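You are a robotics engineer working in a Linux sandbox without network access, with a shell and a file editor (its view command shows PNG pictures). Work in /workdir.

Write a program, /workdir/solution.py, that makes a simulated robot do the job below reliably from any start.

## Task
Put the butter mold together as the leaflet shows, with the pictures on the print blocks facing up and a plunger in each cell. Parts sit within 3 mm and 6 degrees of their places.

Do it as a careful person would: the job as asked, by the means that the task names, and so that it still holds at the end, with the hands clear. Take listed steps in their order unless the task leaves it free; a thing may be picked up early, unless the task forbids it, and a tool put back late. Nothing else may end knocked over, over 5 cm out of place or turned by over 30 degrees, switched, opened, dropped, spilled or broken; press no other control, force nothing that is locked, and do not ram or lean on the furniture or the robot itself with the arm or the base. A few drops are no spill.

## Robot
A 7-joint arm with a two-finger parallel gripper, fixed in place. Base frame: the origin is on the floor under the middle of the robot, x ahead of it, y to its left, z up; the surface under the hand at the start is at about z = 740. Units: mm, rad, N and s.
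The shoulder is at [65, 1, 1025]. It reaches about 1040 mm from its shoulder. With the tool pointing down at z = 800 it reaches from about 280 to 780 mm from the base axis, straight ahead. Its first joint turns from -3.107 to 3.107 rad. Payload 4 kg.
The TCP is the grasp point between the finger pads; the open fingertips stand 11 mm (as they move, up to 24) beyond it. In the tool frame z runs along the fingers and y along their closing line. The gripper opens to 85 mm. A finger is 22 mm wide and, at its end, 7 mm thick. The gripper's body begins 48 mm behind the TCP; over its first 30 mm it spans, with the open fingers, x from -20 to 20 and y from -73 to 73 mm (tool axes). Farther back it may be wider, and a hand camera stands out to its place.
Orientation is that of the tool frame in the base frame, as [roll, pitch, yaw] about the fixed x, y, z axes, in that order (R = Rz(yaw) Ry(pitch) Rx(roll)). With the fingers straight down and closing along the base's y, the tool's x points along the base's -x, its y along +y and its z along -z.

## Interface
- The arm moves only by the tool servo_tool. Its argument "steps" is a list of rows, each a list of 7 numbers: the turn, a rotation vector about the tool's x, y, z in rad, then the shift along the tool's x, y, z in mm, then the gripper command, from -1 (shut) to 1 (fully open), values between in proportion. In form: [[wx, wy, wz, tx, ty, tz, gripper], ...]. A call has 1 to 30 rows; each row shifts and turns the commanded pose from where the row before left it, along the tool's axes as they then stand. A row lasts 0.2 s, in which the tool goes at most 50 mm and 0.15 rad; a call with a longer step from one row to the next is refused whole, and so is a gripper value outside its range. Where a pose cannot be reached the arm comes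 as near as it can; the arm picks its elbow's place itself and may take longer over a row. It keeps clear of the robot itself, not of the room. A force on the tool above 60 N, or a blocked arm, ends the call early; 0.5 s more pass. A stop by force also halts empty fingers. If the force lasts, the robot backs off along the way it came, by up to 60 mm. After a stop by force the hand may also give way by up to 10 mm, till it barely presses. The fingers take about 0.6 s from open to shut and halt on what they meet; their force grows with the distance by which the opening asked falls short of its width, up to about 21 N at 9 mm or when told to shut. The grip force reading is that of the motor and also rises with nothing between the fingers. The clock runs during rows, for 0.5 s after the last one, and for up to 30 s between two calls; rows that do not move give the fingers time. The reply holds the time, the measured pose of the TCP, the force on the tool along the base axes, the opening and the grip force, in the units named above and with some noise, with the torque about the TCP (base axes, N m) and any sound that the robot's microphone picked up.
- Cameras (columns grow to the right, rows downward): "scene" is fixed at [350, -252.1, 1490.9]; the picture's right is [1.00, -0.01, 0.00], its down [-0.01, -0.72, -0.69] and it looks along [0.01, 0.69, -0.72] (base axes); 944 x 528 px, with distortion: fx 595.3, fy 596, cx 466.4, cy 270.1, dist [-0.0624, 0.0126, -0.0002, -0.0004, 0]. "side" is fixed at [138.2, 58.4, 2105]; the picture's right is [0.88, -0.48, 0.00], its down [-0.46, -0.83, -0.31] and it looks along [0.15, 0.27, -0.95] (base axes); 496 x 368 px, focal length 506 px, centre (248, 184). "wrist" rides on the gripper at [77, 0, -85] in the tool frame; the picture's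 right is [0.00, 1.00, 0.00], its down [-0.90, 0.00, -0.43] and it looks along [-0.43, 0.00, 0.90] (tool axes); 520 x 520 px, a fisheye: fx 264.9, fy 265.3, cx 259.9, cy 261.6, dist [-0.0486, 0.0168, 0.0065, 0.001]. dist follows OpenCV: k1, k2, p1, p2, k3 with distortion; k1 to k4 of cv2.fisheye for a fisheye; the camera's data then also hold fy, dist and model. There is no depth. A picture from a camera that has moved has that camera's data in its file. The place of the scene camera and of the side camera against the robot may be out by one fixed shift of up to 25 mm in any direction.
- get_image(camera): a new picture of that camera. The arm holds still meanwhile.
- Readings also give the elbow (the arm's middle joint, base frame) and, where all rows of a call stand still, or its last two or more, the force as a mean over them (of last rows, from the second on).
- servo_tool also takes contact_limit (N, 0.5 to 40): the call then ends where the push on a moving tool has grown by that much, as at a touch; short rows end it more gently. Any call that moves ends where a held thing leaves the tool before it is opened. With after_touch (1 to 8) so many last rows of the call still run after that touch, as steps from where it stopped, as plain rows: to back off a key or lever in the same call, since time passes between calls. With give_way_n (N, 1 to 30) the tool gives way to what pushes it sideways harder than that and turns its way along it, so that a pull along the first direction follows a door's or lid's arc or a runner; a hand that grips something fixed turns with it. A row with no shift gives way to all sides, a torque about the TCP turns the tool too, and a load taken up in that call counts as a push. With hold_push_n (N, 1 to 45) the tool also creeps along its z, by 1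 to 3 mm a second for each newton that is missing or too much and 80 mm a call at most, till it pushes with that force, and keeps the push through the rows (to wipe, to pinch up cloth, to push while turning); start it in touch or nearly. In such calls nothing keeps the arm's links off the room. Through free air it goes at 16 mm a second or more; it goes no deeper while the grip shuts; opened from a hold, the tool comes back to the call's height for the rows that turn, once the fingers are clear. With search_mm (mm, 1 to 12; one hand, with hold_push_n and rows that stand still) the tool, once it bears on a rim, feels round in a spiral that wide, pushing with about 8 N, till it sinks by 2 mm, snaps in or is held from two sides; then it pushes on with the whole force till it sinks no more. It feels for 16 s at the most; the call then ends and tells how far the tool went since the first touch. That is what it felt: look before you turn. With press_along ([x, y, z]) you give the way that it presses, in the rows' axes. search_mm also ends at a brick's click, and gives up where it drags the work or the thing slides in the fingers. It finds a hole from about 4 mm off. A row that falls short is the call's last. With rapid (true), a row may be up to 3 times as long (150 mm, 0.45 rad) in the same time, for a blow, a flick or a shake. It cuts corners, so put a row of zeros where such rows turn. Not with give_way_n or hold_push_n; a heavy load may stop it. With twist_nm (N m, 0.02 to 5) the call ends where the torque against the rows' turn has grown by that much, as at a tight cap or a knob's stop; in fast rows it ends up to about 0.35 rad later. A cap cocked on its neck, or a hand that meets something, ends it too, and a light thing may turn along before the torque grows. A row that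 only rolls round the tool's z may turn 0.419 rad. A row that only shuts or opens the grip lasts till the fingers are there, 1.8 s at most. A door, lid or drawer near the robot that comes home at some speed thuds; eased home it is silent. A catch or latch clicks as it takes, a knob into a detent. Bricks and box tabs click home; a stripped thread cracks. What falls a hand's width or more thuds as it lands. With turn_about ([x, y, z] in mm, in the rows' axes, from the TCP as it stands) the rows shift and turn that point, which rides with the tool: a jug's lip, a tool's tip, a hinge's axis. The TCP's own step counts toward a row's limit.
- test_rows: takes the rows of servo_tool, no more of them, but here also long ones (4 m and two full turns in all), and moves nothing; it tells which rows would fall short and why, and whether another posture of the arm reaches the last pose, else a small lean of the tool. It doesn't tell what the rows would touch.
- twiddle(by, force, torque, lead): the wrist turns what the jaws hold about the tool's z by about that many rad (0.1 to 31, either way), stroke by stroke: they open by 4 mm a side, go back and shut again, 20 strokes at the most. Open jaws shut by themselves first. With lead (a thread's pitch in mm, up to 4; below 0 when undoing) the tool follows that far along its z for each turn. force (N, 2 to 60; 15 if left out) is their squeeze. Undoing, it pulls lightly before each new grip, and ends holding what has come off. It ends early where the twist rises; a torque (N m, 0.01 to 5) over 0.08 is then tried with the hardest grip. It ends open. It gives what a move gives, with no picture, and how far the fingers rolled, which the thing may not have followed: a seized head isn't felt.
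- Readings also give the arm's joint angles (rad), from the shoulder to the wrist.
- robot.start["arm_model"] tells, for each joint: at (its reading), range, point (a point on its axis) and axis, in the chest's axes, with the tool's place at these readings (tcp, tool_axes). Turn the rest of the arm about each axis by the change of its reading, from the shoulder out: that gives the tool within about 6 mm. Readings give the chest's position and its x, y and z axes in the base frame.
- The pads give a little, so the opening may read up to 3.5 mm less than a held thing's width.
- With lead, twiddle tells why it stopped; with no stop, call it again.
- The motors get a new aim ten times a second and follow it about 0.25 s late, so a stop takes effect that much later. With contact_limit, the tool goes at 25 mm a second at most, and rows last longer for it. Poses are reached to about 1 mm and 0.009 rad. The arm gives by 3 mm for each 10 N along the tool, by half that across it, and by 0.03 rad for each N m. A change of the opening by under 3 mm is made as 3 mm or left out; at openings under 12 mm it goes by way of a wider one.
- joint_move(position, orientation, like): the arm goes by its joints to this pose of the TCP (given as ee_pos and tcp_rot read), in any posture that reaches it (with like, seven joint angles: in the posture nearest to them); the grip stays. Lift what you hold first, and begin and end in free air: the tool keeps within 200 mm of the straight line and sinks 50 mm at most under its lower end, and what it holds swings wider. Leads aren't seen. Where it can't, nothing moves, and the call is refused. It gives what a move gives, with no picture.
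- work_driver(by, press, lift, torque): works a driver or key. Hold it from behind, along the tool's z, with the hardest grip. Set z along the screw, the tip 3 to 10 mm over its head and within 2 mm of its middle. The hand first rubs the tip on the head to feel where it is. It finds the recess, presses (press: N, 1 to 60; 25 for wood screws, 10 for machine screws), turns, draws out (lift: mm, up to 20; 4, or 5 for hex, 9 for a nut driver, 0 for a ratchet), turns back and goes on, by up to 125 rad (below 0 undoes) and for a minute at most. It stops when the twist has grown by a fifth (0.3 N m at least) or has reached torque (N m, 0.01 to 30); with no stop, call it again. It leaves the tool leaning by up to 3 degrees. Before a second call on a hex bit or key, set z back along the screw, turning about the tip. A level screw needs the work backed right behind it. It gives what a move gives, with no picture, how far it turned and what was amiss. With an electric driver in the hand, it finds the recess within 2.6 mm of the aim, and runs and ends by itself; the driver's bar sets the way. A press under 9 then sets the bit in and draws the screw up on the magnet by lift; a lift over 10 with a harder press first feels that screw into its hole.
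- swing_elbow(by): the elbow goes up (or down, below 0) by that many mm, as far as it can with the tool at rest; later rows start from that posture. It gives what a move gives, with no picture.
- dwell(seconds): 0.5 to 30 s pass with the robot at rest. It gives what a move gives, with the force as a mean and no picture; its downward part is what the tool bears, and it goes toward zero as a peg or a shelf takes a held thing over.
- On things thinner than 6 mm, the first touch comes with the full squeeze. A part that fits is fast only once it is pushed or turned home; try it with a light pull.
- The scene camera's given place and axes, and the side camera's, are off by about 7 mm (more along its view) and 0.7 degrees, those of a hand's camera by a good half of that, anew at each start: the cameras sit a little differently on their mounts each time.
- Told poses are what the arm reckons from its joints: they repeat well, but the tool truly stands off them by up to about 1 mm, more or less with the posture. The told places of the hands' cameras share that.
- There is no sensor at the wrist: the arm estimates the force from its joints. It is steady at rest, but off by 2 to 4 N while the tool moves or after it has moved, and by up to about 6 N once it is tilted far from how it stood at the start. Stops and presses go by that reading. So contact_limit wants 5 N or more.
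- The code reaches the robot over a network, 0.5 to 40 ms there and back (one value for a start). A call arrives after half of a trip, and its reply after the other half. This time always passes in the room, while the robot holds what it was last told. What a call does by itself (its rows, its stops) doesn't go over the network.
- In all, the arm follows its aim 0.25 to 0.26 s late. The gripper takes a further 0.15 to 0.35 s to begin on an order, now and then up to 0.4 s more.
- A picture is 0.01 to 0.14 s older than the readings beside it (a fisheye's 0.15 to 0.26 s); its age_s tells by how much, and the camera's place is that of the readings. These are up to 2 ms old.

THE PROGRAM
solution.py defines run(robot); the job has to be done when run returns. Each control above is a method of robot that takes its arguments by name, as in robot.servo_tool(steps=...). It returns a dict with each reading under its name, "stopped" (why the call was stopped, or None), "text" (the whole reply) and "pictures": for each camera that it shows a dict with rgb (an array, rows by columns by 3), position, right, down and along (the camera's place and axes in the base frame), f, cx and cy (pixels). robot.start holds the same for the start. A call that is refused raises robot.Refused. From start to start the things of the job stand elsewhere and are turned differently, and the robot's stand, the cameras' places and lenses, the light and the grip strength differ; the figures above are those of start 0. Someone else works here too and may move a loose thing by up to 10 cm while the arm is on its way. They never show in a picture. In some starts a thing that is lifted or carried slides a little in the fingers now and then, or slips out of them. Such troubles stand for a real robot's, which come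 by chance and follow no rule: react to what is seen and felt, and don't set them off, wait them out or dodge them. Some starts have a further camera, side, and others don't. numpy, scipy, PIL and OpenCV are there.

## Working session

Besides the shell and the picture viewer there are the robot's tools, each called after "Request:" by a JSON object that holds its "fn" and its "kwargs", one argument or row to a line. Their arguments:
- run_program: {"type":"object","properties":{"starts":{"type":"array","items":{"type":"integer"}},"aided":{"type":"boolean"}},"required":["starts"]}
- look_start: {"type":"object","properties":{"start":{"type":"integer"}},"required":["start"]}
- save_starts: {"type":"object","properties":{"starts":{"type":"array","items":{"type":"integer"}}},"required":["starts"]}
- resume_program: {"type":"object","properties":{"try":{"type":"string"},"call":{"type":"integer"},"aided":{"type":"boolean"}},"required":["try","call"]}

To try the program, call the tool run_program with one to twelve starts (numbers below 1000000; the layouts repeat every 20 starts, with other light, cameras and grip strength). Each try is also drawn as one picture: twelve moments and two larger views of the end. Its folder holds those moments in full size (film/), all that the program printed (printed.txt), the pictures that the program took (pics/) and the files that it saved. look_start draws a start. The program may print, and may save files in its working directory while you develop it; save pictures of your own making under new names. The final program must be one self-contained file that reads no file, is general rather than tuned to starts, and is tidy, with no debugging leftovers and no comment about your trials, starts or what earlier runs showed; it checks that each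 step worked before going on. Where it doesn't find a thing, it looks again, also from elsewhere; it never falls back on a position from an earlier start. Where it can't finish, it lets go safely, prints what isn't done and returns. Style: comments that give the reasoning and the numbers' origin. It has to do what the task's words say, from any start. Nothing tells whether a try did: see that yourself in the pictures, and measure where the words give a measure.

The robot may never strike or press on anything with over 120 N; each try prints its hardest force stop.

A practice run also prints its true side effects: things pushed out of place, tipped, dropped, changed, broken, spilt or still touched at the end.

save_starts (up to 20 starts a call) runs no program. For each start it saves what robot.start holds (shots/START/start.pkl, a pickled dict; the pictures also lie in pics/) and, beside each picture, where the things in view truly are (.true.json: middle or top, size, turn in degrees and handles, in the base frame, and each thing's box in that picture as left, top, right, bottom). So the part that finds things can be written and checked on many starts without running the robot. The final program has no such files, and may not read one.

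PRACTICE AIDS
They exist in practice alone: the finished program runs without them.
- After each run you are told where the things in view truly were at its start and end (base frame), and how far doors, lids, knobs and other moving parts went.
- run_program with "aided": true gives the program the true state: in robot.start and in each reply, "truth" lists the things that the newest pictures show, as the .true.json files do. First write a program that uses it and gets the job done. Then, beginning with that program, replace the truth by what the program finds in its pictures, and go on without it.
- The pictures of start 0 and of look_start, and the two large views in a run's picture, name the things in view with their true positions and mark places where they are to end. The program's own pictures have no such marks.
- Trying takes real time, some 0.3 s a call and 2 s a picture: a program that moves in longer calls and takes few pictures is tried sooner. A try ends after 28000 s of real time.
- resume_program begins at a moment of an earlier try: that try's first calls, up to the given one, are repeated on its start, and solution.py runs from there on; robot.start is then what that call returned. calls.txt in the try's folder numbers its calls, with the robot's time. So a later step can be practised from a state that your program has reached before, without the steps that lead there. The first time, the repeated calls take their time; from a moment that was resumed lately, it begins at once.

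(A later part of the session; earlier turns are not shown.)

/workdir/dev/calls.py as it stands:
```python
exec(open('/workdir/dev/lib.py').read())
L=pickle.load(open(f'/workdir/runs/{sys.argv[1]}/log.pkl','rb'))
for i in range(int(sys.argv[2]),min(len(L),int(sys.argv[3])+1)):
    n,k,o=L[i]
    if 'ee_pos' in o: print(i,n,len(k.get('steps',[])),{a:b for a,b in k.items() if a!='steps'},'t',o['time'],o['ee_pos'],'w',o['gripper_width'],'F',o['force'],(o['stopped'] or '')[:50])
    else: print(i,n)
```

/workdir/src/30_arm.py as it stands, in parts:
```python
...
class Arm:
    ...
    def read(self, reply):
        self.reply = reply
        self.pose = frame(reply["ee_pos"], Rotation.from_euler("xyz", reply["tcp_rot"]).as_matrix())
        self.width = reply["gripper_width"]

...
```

Request:
{"fn": "run_program", "kwargs": {
  "starts": [18,5,6,13],
  "aided": true
}}

```text
start 18: the program ran to its end; ended at 829 s after 447 calls; force stops 0; side effects: none; picture: runs/014_start18/film.png
truly, at the start (base frame, mm): marble mold base middle [425.0, 324.0, 752.0], turned -86.0 degrees; print block middle [504.0, 71.0, 754.0], turned -48.0 degrees; print block middle [556.0, 118.0, 754.0], turned -48.0 degrees; print block middle [608.0, 164.0, 754.0], turned -48.0 degrees; print block middle [762.0, 334.0, 750.0], turned 18.0 degrees; grooved side board middle [123.0, 581.0, 775.0], turned 42.0 degrees; grooved side board middle [163.0, 537.0, 775.0], turned 42.0 degrees; mold divider middle [136.0, 403.0, 777.0], turned 42.0 degrees; mold divider middle [176.0, 440.0, 777.0], turned 42.0 degrees; mold divider middle [217.0, 477.0, 777.0], turned 42.0 degrees; mold divider middle [258.0, 514.0, 777.0], turned 42.0 degrees; mold divider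 middle [298.0, 552.0, 777.0], turned 42.0 degrees; mold clamp middle [633.0, -53.0, 769.0], turned 43.0 degrees; mold clamp middle [727.0, 28.0, 769.0], turned -161.0 degrees; butter plunger middle [555.0, 13.0, 780.0], turned -48.0 degrees; butter plunger middle [608.0, 59.0, 780.0], turned -48.0 degrees
truly, at the end (base frame, mm): marble mold base middle [425.0, 324.0, 752.0], turned -86.0 degrees; print block middle [427.0, 297.0, 769.0], turned 4.0 degrees; print block middle [418.0, 405.0, 769.0], turned 4.0 degrees; print block middle [423.0, 351.0, 769.0], turned 5.0 degrees; print block middle [431.0, 243.0, 769.0], turned 94.0 degrees; grooved side board middle [397.0, 321.0, 785.0], turned -86.0 degrees; grooved side board middle [453.0, 325.0, 785.0], turned 94.0 degrees; mold divider middle [434.0, 216.0, 797.0], turned -85.0 degrees; mold divider middle [430.0, 270.0, 797.0], turned -86.0 degrees; mold divider middle [425.0, 324.0, 797.0], turned 94.0 degrees; mold divider middle [421.0, 378.0, 797.0], turned 94.0 degrees; mold divider middle [417.0, 431.0, 797.0], turned 95.0 degrees; mold clamp middle [415.0, 454.0, 815.0], turned 94.0 degrees; mold clamp middle [435.0, 193.0, 815.0], turned -86.0 degrees; butter plunger middle [420.0, 404.0, 815.0], turned 4.0 degrees; butter plunger middle [424.0, 351.0, 815.0], turned 4.0 degrees
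   check plunger 1 [ 0.6  0.2 -0.1  4.9  0.5 -5. ] (np.int64(199), np.int64(253)) 1
   check plunger 0 [ 0.5 -0.4 -0.3  0.8  2.3 16.9] (np.int64(186), np.int64(227)) 0

start 5: the program ran to its end; ended at 3219 s after 1980 calls; force stops 0; side effects: mold plunger1 is still touched; picture: runs/014_start5/film.png
truly, at the start (base frame, mm): marble mold base middle [523.0, -68.0, 752.0], turned 83.0 degrees; print block middle [363.0, -315.0, 754.0], turned -90.0 degrees; print block middle [433.0, -315.0, 754.0], turned -90.0 degrees; print block middle [503.0, -315.0, 754.0], turned -90.0 degrees; print block middle [756.0, -389.0, 750.0], turned 162.0 degrees; grooved side board middle [483.0, 337.0, 775.0], turned -3.0 degrees; grooved side board middle [479.0, 277.0, 775.0], turned -3.0 degrees; mold divider middle [365.0, 204.0, 777.0], turned -3.0 degrees; mold divider middle [420.0, 201.0, 777.0], turned -3.0 degrees; mold divider middle [474.0, 197.0, 777.0], turned -3.0 degrees; mold divider middle [529.0, 194.0, 777.0], turned -3.0 degrees; mold divider middle [584.0, 191.0, 777.0], turned -3.0 degrees; mold clamp middle [486.0, -496.0, 771.0], turned -89.0 degrees; mold clamp middle [533.0, -465.0, 771.0], turned -90.0 degrees; butter plunger middle [363.0, -393.0, 780.0], turned -90.0 degrees; butter plunger middle [433.0, -393.0, 780.0], turned -90.0 degrees
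truly, at the end (base frame, mm): marble mold base middle [523.0, -68.0, 752.0], turned 83.0 degrees; print block middle [533.0, 12.0, 769.0], turned -7.0 degrees; print block middle [520.0, -94.0, 769.0], turned -97.0 degrees; print block middle [514.0, -148.0, 769.0], turned -97.0 degrees; print block middle [526.0, -41.0, 769.0], turned -7.0 degrees; grooved side board middle [496.0, -64.0, 785.0], turned -97.0 degrees; grooved side board middle [551.0, -71.0, 785.0], turned 83.0 degrees; mold divider middle [511.0, -175.0, 797.0], turned -97.0 degrees; mold divider middle [518.0, -121.0, 797.0], turned -97.0 degrees; mold divider middle [524.0, -67.0, 797.0], turned -97.0 degrees; mold divider middle [530.0, -14.0, 797.0], turned -97.0 degrees; mold divider middle [536.0, 39.0, 797.0], turned -97.0 degrees; mold clamp middle [538.0, 62.0, 815.0], turned -97.0 degrees; mold clamp middle [509.0, -198.0, 815.0], turned -97.0 degrees; butter plunger middle [533.0, 13.0, 876.0], turned -7.0 degrees; butter plunger middle [433.0, -393.0, 780.0], turned -90.0 degrees
   at [522.9 -67.5 740. ] call 1981
Not done: too many steps went wrong

start 6: the program ran to its end; ended at 915 s after 540 calls; force stops 0; side effects: none; picture: runs/014_start6/film.png
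truly, at the start (base frame, mm): marble mold base middle [471.0, 332.0, 752.0], turned 63.0 degrees; print block middle [582.0, 65.0, 754.0], turned -48.0 degrees; print block middle [633.0, 112.0, 754.0], turned -48.0 degrees; print block middle [685.0, 159.0, 754.0], turned -48.0 degrees; print block middle [748.0, 202.0, 754.0], turned 67.0 degrees; grooved side board middle [200.0, 564.0, 775.0], turned 58.0 degrees; grooved side board middle [251.0, 531.0, 775.0], turned 58.0 degrees; mold divider middle [259.0, 396.0, 777.0], turned 58.0 degrees; mold divider middle [289.0, 442.0, 777.0], turned 58.0 degrees; mold divider middle [318.0, 488.0, 777.0], turned 58.0 degrees; mold divider middle [348.0, 535.0, 777.0], turned 58.0 degrees; mold divider middle [377.0, 581.0, 777.0], turned 58.0 degrees; mold clamp middle [885.0, 114.0, 767.0], turned 31.0 degrees; mold clamp middle [833.0, 82.0, 771.0], turned 79.0 degrees; butter plunger middle [634.0, 7.0, 780.0], turned -48.0 degrees; butter plunger middle [712.0, 20.0, 780.0], turned 140.0 degrees
truly, at the end (base frame, mm): marble mold base middle [471.0, 332.0, 752.0], turned 63.0 degrees; print block middle [484.0, 357.0, 769.0], turned -27.0 degrees; print block middle [460.0, 308.0, 769.0], turned -26.0 degrees; print block middle [436.0, 260.0, 769.0], turned -26.0 degrees; print block middle [508.0, 405.0, 769.0], turned 154.0 degrees; grooved side board middle [446.0, 345.0, 785.0], turned -117.0 degrees; grooved side board middle [497.0, 320.0, 785.0], turned 63.0 degrees; mold divider middle [424.0, 236.0, 797.0], turned 64.0 degrees; mold divider middle [448.0, 284.0, 797.0], turned 64.0 degrees; mold divider middle [472.0, 333.0, 797.0], turned 64.0 degrees; mold divider middle [496.0, 381.0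, 797.0], turned 64.0 degrees; mold divider middle [520.0, 429.0, 797.0], turned 64.0 degrees; mold clamp middle [530.0, 449.0, 815.0], turned 64.0 degrees; mold clamp middle [413.0, 215.0, 815.0], turned 63.0 degrees; butter plunger middle [508.0, 405.0, 815.0], turned -26.0 degrees; butter plunger middle [436.0, 261.0, 815.0], turned 153.0 degrees
   check plunger 2 [ 0.8  0.5 -0.8  2.1 -0.9  8.6] (np.int64(215), np.int64(231)) 2
   check plunger 1 [-0.2 -0.4 -0.3 -0.2  1.8 -2.4] (np.int64(204), np.int64(233)) 1

start 13: the program ran to its end; ended at 713 s after 399 calls; force stops 0; side effects: none; picture: runs/014_start13/film.png
truly, at the start (base frame, mm): marble mold base middle [381.0, 434.0, 752.0], turned -45.0 degrees; print block middle [444.0, 140.0, 754.0], turned -45.0 degrees; print block middle [494.0, 190.0, 754.0], turned -45.0 degrees; print block middle [543.0, 239.0, 754.0], turned -45.0 degrees; print block middle [746.0, 278.0, 750.0], turned -173.0 degrees; grooved side board middle [46.0, 673.0, 775.0], turned 45.0 degrees; grooved side board middle [88.0, 630.0, 775.0], turned 45.0 degrees; mold divider middle [66.0, 496.0, 777.0], turned 45.0 degrees; mold divider middle [105.0, 535.0, 777.0], turned 45.0 degrees; mold divider middle [144.0, 573.0, 777.0], turned 45.0 degrees; mold divider middle [184.0, 612.0, 777.0], turned 45.0 degrees; mold divider middle [223.0, 650.0, 777.0], turned 45.0 degrees; mold clamp middle [558.0, 35.0, 771.0], turned -167.0 degrees; mold clamp middle [665.0, 135.0, 771.0], turned -51.0 degrees; butter plunger middle [499.0, 85.0, 780.0], turned -45.0 degrees; butter plunger middle [549.0, 134.0, 780.0], turned -45.0 degrees
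truly, at the end (base frame, mm): marble mold base middle [381.0, 434.0, 752.0], turned -45.0 degrees; print block middle [363.0, 454.0, 769.0], turned -45.0 degrees; print block middle [401.0, 415.0, 769.0], turned -45.0 degrees; print block middle [439.0, 377.0, 769.0], turned -45.0 degrees; print block middle [325.0, 492.0, 769.0], turned -135.0 degrees; grooved side board middle [362.0, 414.0, 785.0], turned -45.0 degrees; grooved side board middle [402.0, 454.0, 785.0], turned 135.0 degrees; mold divider middle [458.0, 358.0, 797.0], turned -45.0 degrees; mold divider middle [420.0, 396.0, 797.0], turned -45.0 degrees; mold divider middle [382.0, 434.0, 797.0], turned -45.0 degrees; mold divider middle [344.0, 473.0, 797.0], turned -45.0 degrees; mold divider middle [306.0, 511.0, 797.0], turned -45.0 degrees; mold clamp middle [290.0, 527.0, 815.0], turned -45.0 degrees; mold clamp middle [474.0, 341.0, 815.0], turned -45.0 degrees; butter plunger middle [325.0, 492.0, 815.0], turned 45.0 degrees; butter plunger middle [363.0, 454.0, 815.0], turned -45.0 degrees
   check plunger 3 [  0.2  -0.6  -0.    0.9  -3.2 -42.8] (np.int64(193), np.int64(207)) 3
   check plunger 2 [ 0.5  0.2 -0.2  2.8 -1.2 -4.5] (np.int64(218), np.int64(248)) 2
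```

```bash
cd /workdir && cat > dev/brief.py <<'E'
import sys,glob,re
# one line per part: slides, attempts, events
for d in sorted(glob.glob(f'/workdir/runs/{sys.argv[1]}*')):
    print('==',d.split('/')[-1],open(d+'/time.txt').read().strip()); cur=None; out=['']
    for l in open(d+'/dbg.txt'):
        m=re.match(r'(\w+) to (\w+).*lean (\S+).*call (\d+)',l)
        if m: out.append(f'{m[1][:3]}{m[2][0]}@{m[4]}'+(f'L{m[3]}' if float(m[3])>0.01 else '')); continue
        v=[float(x) for x in re.findall(r'-?\d+\.\d*',l)]
        if 'in hand' in l and (abs(v[2])>1.5 or abs(v[4])>15 or abs(v[0])>1): out[-1]+=f' slid({v[0]},{v[2]},{v[4]:.0f})'
        if l.startswith('   after') and v[2]>2: out[-1]+=f' stop{v[2]:.0f}'
        if 'rubbed' in l: out[-1]+=f'>{v[2]:.0f}'
        if l.startswith(('Hitch','Not','   forget','   fallen','   move stop','   unseat','INJECT')) or ' drag ' in l or (l.startswith('   check') and 'None' in l): out[-1]+=' ['+re.sub(' +',' ',l.strip())[:90]+']'
    print(' | '.join(out)[:2500])
E
python3 dev/brief.py 014; grep -h check runs/014_start18/dbg.txt | sed 's/np.int64//g' | tail -17
```

```text
== 014_start13 381 s real, 75 s cpu
 | blo0@40 | blo1@57 | blo2@74L0.03 | blo3@91L0.6 | boa1@117 | boa0@136 | div0@165 | div1@181 | div2@198 | div3@214 | div4@230 | cla0@256 | cla1@272 stop5 stop5 stop6 stop6 | plu0@323 | plu1@340 | plu3@356 | plu2@373
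== 014_start18 438 s real, 88 s cpu
 | blo3@40 | blo2@57L0.02 | blo1@74L0.03 [block drag [-26.8 -64.7 0. ] call 90] [forget block [734.7 269.7 743.3] 4 574] [block drag [-26.8 -64.7 0. ] call 111] | blo0@132L0.15 | boa1@158 | boa0@177 | div4@205 | div3@222 | div0@240 | div2@257 slid(-0.8,1.2,-20) | div1@273 | cla1@299L0.03 stop6 slid(0.0,-0.4,53) | cla0@321L0.05 | plu3@347 | plu2@365 | plu1@382 | plu0@401 [Hitch: a plunger is not where it was] [forget plunger [736.2 152. 743.3] 36 695] | plu0@422
== 014_start5 1753 s real, 336 s cpu
 | blo0@40 | blo1@56 | blo3@72L0.03 | bloN@90L0.79 [Hitch: there is no safe way for the hand] slid(1.0,-0.1,62) | blo2@131 | boa1@157 stop8>0 | boa0@176 | div0@205 | div1@223 | div2@239 | div3@255 | div4@271 | cla0@296 | cla1@312 | plu0@338 | plu3@354 [Hitch: the mold has moved] | plu3@396 [Hitch: the mold has moved] | plu3@436 [Hitch: the mold has moved] | plu3@477 [Hitch: the mold has moved] | plu3@518 [Hitch: the mold has moved] | plu3@559 [Hitch: the mold has moved] | plu3@599 [Hitch: the mold has moved] | plu3@640 [Hitch: the mold has moved] | plu3@681 [Hitch: the mold has moved] | plu3@721 [Hitch: the mold has moved] | plu3@762 [Hitch: a plunger is not where it was] [forget plunger [497.9 282.8 743.9] 30 758] | plu3@783 [Hitch: the mold has moved] | plu3@823 [Hitch: the mold has moved] | plu3@863 [Hitch: the mold has moved] | plu3@904 [Hitch: the mold has moved] | plu3@944 [Hitch: the mold has moved] | plu3@986 [Hitch: the mold has moved] | plu3@1027 [Hitch: the mold has moved] | plu3@1068 [Hitch: the mold has moved] | plu3@1109 [Hitch: the mold has moved] | plu3@1150 [Hitch: the mold has moved] | plu3@1190 [Hitch: the mold has moved] | plu3@1232 [Hitch: the mold has moved] | plu3@1273 [Hitch: the mold has moved] | plu3@1314 [Hitch: the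 mold has moved] | plu3@1355 [Hitch: the mold has moved] | plu3@1396 [Hitch: the mold has moved] | plu3@1436 [Hitch: the mold has moved] | plu3@1477 [Hitch: the mold has moved] | plu3@1518 [Hitch: the mold has moved] | plu3@1558 [Hitch: the mold has moved] | plu3@1599 [Hitch: the mold has moved] | plu3@1640 [Hitch: the mold has moved] | plu3@1680 [Hitch: the mold has moved] | plu3@1721 [Hitch: the mold has moved] | plu3@1762 [Hitch: the mold has moved] | plu3@1802 [Hitch: the mold has moved] | plu3@1844 [Hitch: the mold has moved] | plu3@1885 [Hitch: the mold has moved] | plu3@1925 [Hitch: the mold has moved] | plu3@1967 [Hitch: the mold has moved] [Not done: too many steps went wrong]
== 014_start6 489 s real, 96 s cpu
 | blo0@40 stop4>0 | blo1@57 stop4>-0 | blo2@75 stop4>0 | blo3@92L0.15 | boa0@117 | boa1@136 slid(-0.0,-2.8,-0) | div4@165 | div3@181 | div2@199 slid(-0.0,-5.4,1) | div1@216 | div0@233 | cla1@259L0.45 | claN@276L0.3 | cla0@297 stop6 stop7 stop6 | plu0@340 [Hitch: the mold has moved] | plu2@381 [Hitch: the mold has moved] | plu3@421 | plu0@437 | plu1@454 [Hitch: the mold has moved] | plu2@497 | plu1@514L0.15
   check block 3 [0. 0. 0. 0. 0. 0.] (0, 0) 3
   check block 2 [0. 0. 0. 0. 0. 0.] (0, 0) 2
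   check block 1 [0. 0. 0. 0. 0. 0.] (0, 0) 1
   check block 0 [0. 0. 0. 0. 0. 0.] (0, 0) 0
   check board 1 [ 0.   0.2 -0.4  3.4 -0.6  0.9] ((460), (462)) 1
   check board 0 [-0.2 -0.7 -0.7 -5.7 -1.8  2.6] ((496), (528)) 0
   check divider 4 [-0.5 -0.9 -0.  -0.4  0.8  8.8] ((192), (241)) 4
   check divider 3 [-0.  -1.   0.4  1.  -3.7  8.5] ((193), (264)) 3
   check divider 0 [-0.   0.9 -0.3  0.5  0.5 10. ] ((194), (220)) 0
   check divider 2 [ 0.4 -0.8  0.6 -2.4 -3.6 -1.9] ((208), (307)) 2
   check divider 1 [ 0.   0.6  0.1 -2.2 -2.5 -8.3] ((190), (257)) 1
   check clamp 1 [  0.    0.2   0.1  -3.2 -13.   -4.3] ((398), (453)) 1
   check clamp 0 [-0.3 -0.3 -0.2 -1.1  3.6  7.1] ((422), (453)) 0
   check plunger 3 [ -0.8  -0.9  -0.3  -5.1   4.1 -15. ] ((169), (220)) 3
   check plunger 2 [ 0.7 -0.8 -0.2 -2.2 -1.2 18.1] ((168), (232)) 2
   check plunger 1 [ 0.6  0.2 -0.1  4.9  0.5 -5. ] ((199), (253)) 1
   check plunger 0 [ 0.5 -0.4 -0.3  0.8  2.3 16.9] ((186), (227)) 0
```

View /workdir/runs/014_start5/film.png

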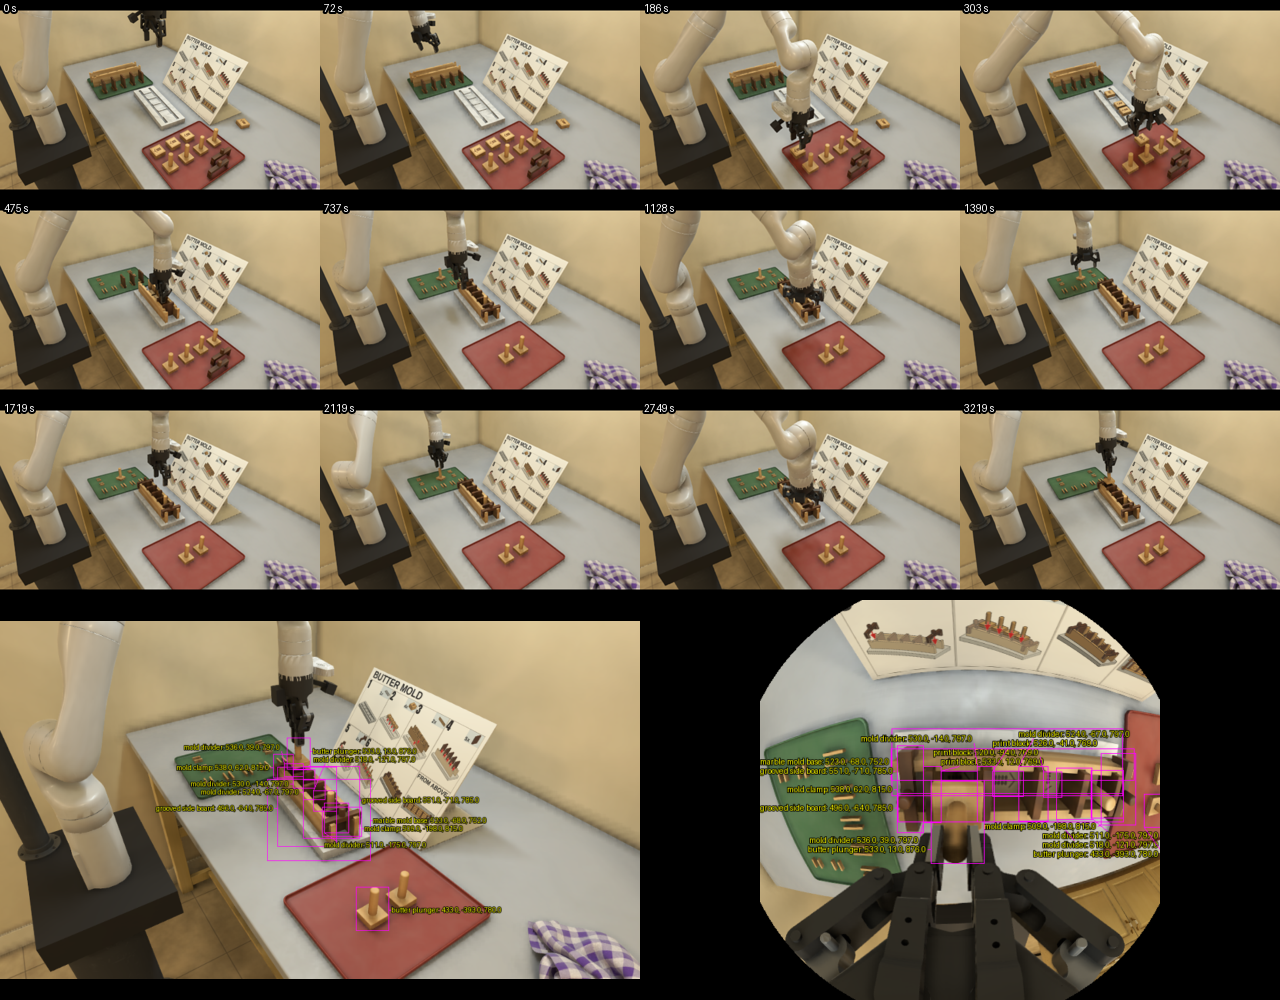

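```bash
cd /workdir && for r in 5 6 13 18; do echo "-- $r"; grep -h "   base" runs/014_start$r/dbg.txt | awk '{print $NF}' | head -34 | tr '\n' ' '; echo; done; grep -n -A12 "drag" runs/014_start18/dbg.txt | head -50; python3 dev/calls.py 014_start18 90 99;  python3 dev/calls.py 014_start18 111 119
```

```text
-- 5
0.99 0.98 0.98 0.99 0.99 1.0 1.0 0.98 1.0 1.0 1.0 0.8 0.92 1.0 1.0 1.0 0.99 1.0 0.36 0.36 0.36 0.36 0.36 0.36 0.4 0.36 0.36 0.36 0.36 0.36 0.4 0.36 0.36 0.36 
-- 6
0.99 0.97 0.95 1.0 0.99 1.0 0.98 0.97 0.93 0.96 0.97 0.76 1.0 0.98 1.0 0.98 0.98 0.98 0.98 0.95 0.36 0.28 0.95 1.0 0.28 0.99 0.98 0.95 
-- 13
0.97 0.95 0.95 1.0 0.99 1.0 1.0 0.96 1.0 1.0 0.76 0.96 0.84 0.99 1.0 0.88 0.95 0.89 0.96 0.87 0.97 1.0 1.0 1.0 1.0 0.98 
-- 18
0.97 0.95 0.96 0.98 0.98 1.0 1.0 0.96 1.0 1.0 1.0 0.72 0.8 1.0 0.7 0.78 0.98 1.0 0.91 0.98 0.91 0.93 0.91 
24:block drag [-26.8 -64.7   0. ] call 90
25-   refit [ 1.3  3.1 -0.   0.  -0.  -4. ] 0.66
26-   forget block [734.7 269.7 743.3] 4 574
27-   missing [0, 0, 0, 0, 0] call 111
28:block drag [-26.8 -64.7   0. ] call 111
29-   refit [ 0.2 -0.6  0.  -0.   0.  -0.4] 0.96
30-   missing [0, 0, 0, 0, 0] call 132
31-block to 0 lean 0.15 t 280.9 call 132
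32-   refit [ 2.7  0.   0.   0.  -0.  -2.6] 1.0
33-   refit [-0.1 -0.1  0.   0.   0.  -1.1] 0.9
34-   offset [0.4 0.8 0.5 1.6 0.  0.1] width 42.8 33.2 [2.3, -0.5, -1.9]
35-   in hand [-0.3 -0.3  0.2 -0.1  0.1 -0.6] 1.0 width 42.8
36-   base [0.  0.2 0.  0.  0.  0.7] 0.98
37-   after  [-0.4  0.2  0.2  0.3  0.1 -3.2] stopped in row 5: the force on the tool  [-0.7 -1.7  0.8]
38-   base [ 0.1  0.1  0.  -0.  -0.   0.2] 0.98
39-   check block 3 [ 0.3  0.3 -0.2  2.5 -1.2  4.2] (np.int64(249), np.int64(274)) 3
40-   check block 2 [  0.3  -0.3   0.8   3.1 -10.1   6.3] (np.int64(257), np.int64(282)) 2
90 servo_tool 1 {} t 202.1 [427.2, 297.9, 830.4] w 0.0 F [-0.2, -0.7, -2.6] 
91 servo_tool 13 {} t 205.3 [768.1, 326.7, 813.3] w 0.0 F [-1.2, 0.6, -1.0] 
92 get_image
93 servo_tool 11 {'contact_limit': 6} t 208.1 [768.2, 327.7, 785.2] w 0.0 F [-1.1, -1.0, 1.6] 
94 servo_tool 4 {} t 209.4 [768.8, 327.5, 811.8] w 0.0 F [-0.3, -0.4, -1.9] 
95 servo_tool 1 {} t 210.9 [768.7, 327.4, 811.6] w 85.3 F [-0.2, -0.4, -2.0] 
96 servo_tool 30 {} t 217.6 [609.4, 355.1, 889.1] w 85.3 F [0.7, -1.1, 0.7] 
97 servo_tool 17 {} t 221.6 [603.6, 393.8, 888.5] w 85.3 F [-2.7, -1.6, -0.4] 
98 get_image
99 servo_tool 10 {} t 224.2 [683.5, 232.1, 889.6] w 85.3 F [-2.4, 0.3, -2.0] 
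111 servo_tool 1 {} t 243.9 [753.2, 100.4, 889.5] w 0.0 F [-1.5, 0.6, -0.2] 
112 servo_tool 16 {} t 247.7 [762.7, 329.4, 810.9] w 0.0 F [-0.1, 0.3, -0.4] 
113 get_image
114 servo_tool 11 {'contact_limit': 6} t 250.5 [763.5, 329.0, 786.9] w 0.0 F [-1.7, 1.3, 5.0] 
115 servo_tool 30 {'hold_push_n': 6, 'press_along': [-0.4519944907963438, -0.15758492102444832, 0.8779908729340371]} t 257.0 [738.9, 264.7, 786.8] w 0.0 F [-0.2, 1.0, 7.9] 
116 servo_tool 4 {} t 258.3 [737.1, 263.7, 808.7] w 0.0 F [0.6, 0.5, -1.3] 
117 servo_tool 1 {} t 259.8 [737.0, 263.6, 808.4] w 84.7 F [0.7, 0.5, -1.4] 
118 servo_tool 19 {} t 264.2 [605.4, 391.7, 888.0] w 84.7 F [1.6, -0.8, -0.7] 
119 get_image
```

```bash
cd /workdir && sed -n '/block to None/,/board to/p' runs/014_start5/dbg.txt | sed 's/np.int64//g' | head -40; python3 dev/calls.py 014_start5 90 112
```

```text
block to None lean 0.79 t 205.0 call 90
   refit [ 0.3 -1.2  0.   0.   0.   2.1] 0.79
   refit [ 0.2 -0.   0.   0.  -0.   2. ] 0.87
   offset [-0.8 -0.8 -1.3 -4.   0.4  9.2] width 60.1 36.8 [-0.6, 0.0, 2.3]
Hitch: there is no safe way for the hand
   at [ 475.9 -314.6  802.2] call 101
   in hand [ 1.   0.  -0.1 -0.3 61.6 -9.7] 1.0 width 60.1
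   after  [ 0.2  0.1  1.2 -0.4 -6.1 -6.4] stopped in row 5: the force on the tool  [ 0.4 -0.3 -1.1]
   refit [-0.5  0.8  0.   0.  -0.  -5.5] 0.93
   missing [0, 0, 0, 0, 0] call 131
block to 2 lean 0.0 t 292.3 call 131
   refit [ 0.2  0.2  0.  -0.   0.  -7.6] 0.97
   refit [-0.  -0.1  0.  -0.  -0.  -1.4] 0.95
   offset [-0.  -0.4  0.4  0.4 -4.   3.3] width 42.4 36.7 [0.6, 0.5, 0.0]
   in hand [ 0.1 -0.1  0.1  0.   0.2 -0.2] 0.98 width 42.4
   base [ 0.3 -0.1 -0.   0.  -0.   0.5] 0.99
   after  [ 0.4  0.5  0.2  1.6  0.2 -7. ] stopped in row 5: the force on the tool  [-1.6 -0.2  1.9]
   base [-0.2  0.1 -0.   0.  -0.  -0.8] 0.99
   check block 0 [-0.1 -0.1 -0.5  1.2  2.1  2.7] ((274), (288)) 0
   check block 1 [ 0.5 -0.3  0.1  1.2 -5.8  2.3] ((255), (268)) 1
   check block 3 [-0.8 -0.3 -0.2 -1.8  0.6 -3.4] ((272), (296)) 3
   check block 2 [ 0.2  0.6  0.2  2.   7.7 -2.6] ((255), (265)) 2
board to 1 lean 0.0 t 333.7 call 157
90 swing_elbow 0 {'by': 300} t 211.9 [532.8, 12.1, 829.2] w 49.1 F [-1.5, 0.4, -0.7] 
91 servo_tool 30 {} t 219.2 [673.5, -374.5, 861.0] w 49.1 F [-0.8, -0.1, 1.1] 
92 servo_tool 8 {} t 221.3 [717.2, -407.1, 802.4] w 49.1 F [-0.8, 0.4, 1.2] 
93 servo_tool 1 {} t 222.7 [717.2, -406.8, 803.4] w 72.4 F [-0.3, 0.9, 1.4] 
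94 get_image
95 servo_tool 4 {} t 224.2 [739.7, -397.0, 779.8] w 72.4 F [-2.1, 0.9, 0.6] 
96 servo_tool 8 {'contact_limit': 8} t 226.3 [752.9, -390.5, 766.1] w 72.4 F [0.2, 1.3, 2.5] 
97 get_image
98 servo_tool 2 {'contact_limit': 8} t 227.4 [752.7, -390.6, 766.2] w 72.4 F [0.1, 1.1, 2.6] 
99 servo_tool 1 {} t 229.3 [752.9, -390.7, 766.2] w 60.1 F [-0.6, 0.0, 2.3] 
100 servo_tool 4 {} t 230.6 [752.6, -390.2, 785.9] w 60.1 F [0.6, -0.6, 3.1] 
101 servo_tool 4 {} t 236.1 [752.3, -390.5, 816.3] w 60.1 F [-1.0, 1.1, 1.9] 
102 servo_tool 30 {} t 248.5 [504.4, -321.5, 974.6] w 60.1 F [1.0, 0.8, -2.0] 
103 servo_tool 14 {} t 251.8 [475.9, -313.7, 801.2] w 60.1 F [2.1, -1.0, -1.1] 
104 get_image
105 servo_tool 3 {} t 253.0 [476.0, -314.4, 779.9] w 60.1 F [0.5, -0.9, -1.6] 
106 get_image
107 servo_tool 3 {} t 254.4 [474.6, -315.6, 778.2] w 60.1 F [0.4, -0.3, -1.4] 
108 servo_tool 5 {'contact_limit': 8} t 255.9 [474.7, -315.9, 771.6] w 60.1 F [0.4, -0.3, -1.1] stopped in row 5: the force on the tool changed by
109 servo_tool 1 {} t 257.0 [474.7, -315.8, 771.8] w 67.2 F [0.1, -0.3, -0.9] 
110 servo_tool 6 {} t 258.8 [500.6, -290.4, 808.2] w 67.2 F [-0.7, 1.0, -2.4] 
111 servo_tool 1 {} t 259.9 [500.6, -290.3, 807.2] w 85.3 F [-0.2, 1.2, -2.2] 
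112 servo_tool 28 {} t 266.2 [473.1, -318.0, 870.0] w 85.3 F [-0.3, -1.0, -1.3] 
```

```bash
cd /workdir && sed -n '/clamp to 1/,/check block/p' runs/014_start13/dbg.txt | head -32;  sed -n '/clamp to 0/,/check block/p' runs/014_start6/dbg.txt | head -26; grep -h "check clamp" runs/014_start13/dbg.txt runs/014_start6/dbg.txt | sed 's/np.int64//g'
```

```text
clamp to 1 lean 0.0 t 502.3 call 272
   refit [-0.6 -0.1  0.   0.   0.  -0.5] 0.77
   refit [ 0.1 -0.   0.   0.   0.   0.5] 0.81
   offset [ 0.5 -0.2  0.2 -5.6 -2.   0.7] width 14.0 22.6 [-1.2, -1.6, 3.5]
   in hand [-0.2  0.   0.2  0.   0.6  5. ] 0.57 width 14.0
   base [-0.3  0.4 -0.  -0.   0.   1.2] 0.88
   board [ 0.5  0.2  0.  -0.  -0.   0.6] 0.85
   board [-0.5 -0.4  0.   0.   0.  -1. ] 0.9
   after  [ 0.3 -0.7  5.2 -0.6 -1.4 -6.2] stopped in row 12: the force on the tool [-2.8 -1.3  3.7]
   in hand [-0.   0.   0.1 -0.1  0.3 -4.2] 0.59 width 14.0
   base [-0.  -0.1 -0.   0.   0.   0.1] 0.95
   board [ 0.5  0.4  0.  -0.  -0.   0. ] 0.87
   board [-0.4 -0.5  0.   0.   0.  -1.4] 0.98
   after  [ 0.1 -0.8  5.3 -0.5 -1.1 -3.1] stopped in row 12: the force on the tool [-2.4 -1.1  3.5]
   in hand [ -0.1  -0.2   0.2  -1.2   0.3 -11.6] 0.73 width 14.0
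   base [ 0.5  0.1 -0.   0.   0.   0.5] 0.89
   board [ 0.5  0.4  0.  -0.  -0.  -0.1] 0.88
   board [-0.4 -0.5  0.   0.   0.  -1.3] 0.98
   after  [-0.3 -0.9  5.7 -0.7  1.2 -6.4] stopped in row 12: the force on the tool [-0.7 -1.   2.8]
   in hand [ 0.  -0.   0.1  0.2 -0.1 -1.4] 0.77 width 14.0
   base [-0.1  0.1 -0.   0.   0.   0.4] 0.96
   board [ 0.4  0.4  0.  -0.  -0.  -0.2] 0.87
   board [-0.4 -0.5  0.   0.   0.  -1.3] 0.96
   after  [ 0.1 -0.8  5.7 -2.7 -0.9  2.2] stopped in row 12: the force on the tool [-0.4 -1.7  5.1]
   in hand [ 0.   0.   0.1  0.6 -0.1  2.1] 0.77 width 14.0
   base [-0.1 -0.2 -0.   0.   0.  -0.4] 0.87
   board [ 0.3  0.4  0.  -0.  -0.  -0.2] 0.85
   board [-0.4 -0.5  0.   0.   0.  -1.3] 0.96
   after  [ 0.3 -1.4  0.1 -2.1 -1.  -2.3]  [-2.4 -2.3 10.3]
   base [ 0.1 -0.2 -0.   0.   0.  -1.3] 0.97
   board [ 0.4 -0.2  0.  -0.  -0.  -2.1] 0.99
   board [-0.4 -0.2  0.  -0.   0.  -0.9] 0.97
clamp to 0 lean 0.0 t 542.8 call 297
   refit [-0.6 -0.4 -0.  -0.  -0.   4.2] 0.87
   refit [ 0.  -0.   0.   0.  -0.   0.8] 0.86
   offset [-0.3  0.5  0.1  0.6  2.   7.9] width 14.0 44.0 [-2.6, 0.6, 0.8]
   in hand [ 0.1 -0.1 -0.  -0.8 -0.2 -6.3] 0.8 width 14.0
   base [ 0.4  0.2 -0.  -0.  -0.   0.1] 0.98
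   board [ 0.5 -0.5 -0.   0.   0.   0.2] 0.96
   board [-0.3  0.1 -0.  -0.  -0.   0.7] 0.99
   after  [ 0.5 -0.2  6.5 -1.4 -0.2  0.6] stopped in row 11: the force on the tool [-0.8  1.9  0.3]
   in hand [ 0.   0.   0.  -0.1  0.2 -0.1] 0.82 width 14.0
   base [ 0.1 -0.1 -0.  -0.  -0.  -0.2] 0.98
   board [ 0.5 -0.4 -0.   0.   0.  -0.3] 0.95
   board [-0.2  0.2 -0.  -0.  -0.   0.3] 0.96
   after  [ 0.2 -0.3  6.6 -1.5  0.1  0.7] stopped in row 11: the force on the tool [-0.3  3.6 -0.5]
   in hand [ 0.  -0.   0.  -0.1  0.2 -0.4] 0.8 width 14.0
   base [ 0.  -0.1 -0.  -0.  -0.  -0.1] 0.98
   board [ 0.4 -0.4 -0.   0.   0.  -0.5] 0.99
   board [-0.1  0.2 -0.  -0.  -0.   0.4] 1.0
   after  [ 0.5  0.2  6.5 -1.6  0.3 -0.5] stopped in row 11: the force on the tool [-0.7  0.8 -0.3]
   in hand [ -0.1  -0.    0.1  -0.1  -0.2 -81.7] 0.78 width 14.0
   base [-0.1  0.1 -0.  -0.  -0.  -0.5] 0.98
   board [ 0.4 -0.4 -0.   0.   0.  -0.3] 0.99
   board [-0.1  0.2 -0.  -0.  -0.   0.3] 0.99
   after  [ 0.6 -0.1  0.4 -0.6  0.1  0.4]  [-3.3 -0.7  6.6]
   base [ 0.  -0.1 -0.   0.   0.   1.4] 0.95
   board [ 0.4 -0.3 -0.   0.   0.   0.4] 0.96
   check clamp 0 [ 0.   0.6  1.1 -3.1  1.9 -1.9] ((570), (579)) 0
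   check clamp 1 [ 0.5 -0.2  0.8 -3.2 -5.1 -1.1] ((581), (598)) 1
   check clamp 0 [ 0.1  0.2  1.1 -2.4  1.2 -0.4] ((572), (585)) 0
   check clamp 1 [ 0.7  0.3  0.6 -1.1 -5.1  0.3] ((582), (595)) 1
   check clamp 1 [ 0.1  0.  -0.3 -2.3 -3.3 -3.3] ((432), (449)) 1
   check clamp 0 [-0.7 -0.1  0.3  2.1  5.5 -6.4] ((368), (382)) 0
   check clamp 1 [-0.   0.2 -0.2  0.5 -5.  -1.2] ((433), (453)) 1
   check clamp 0 [-0.7  0.   0.3 -0.7  3.7 -5.9] ((375), (386)) 0
```

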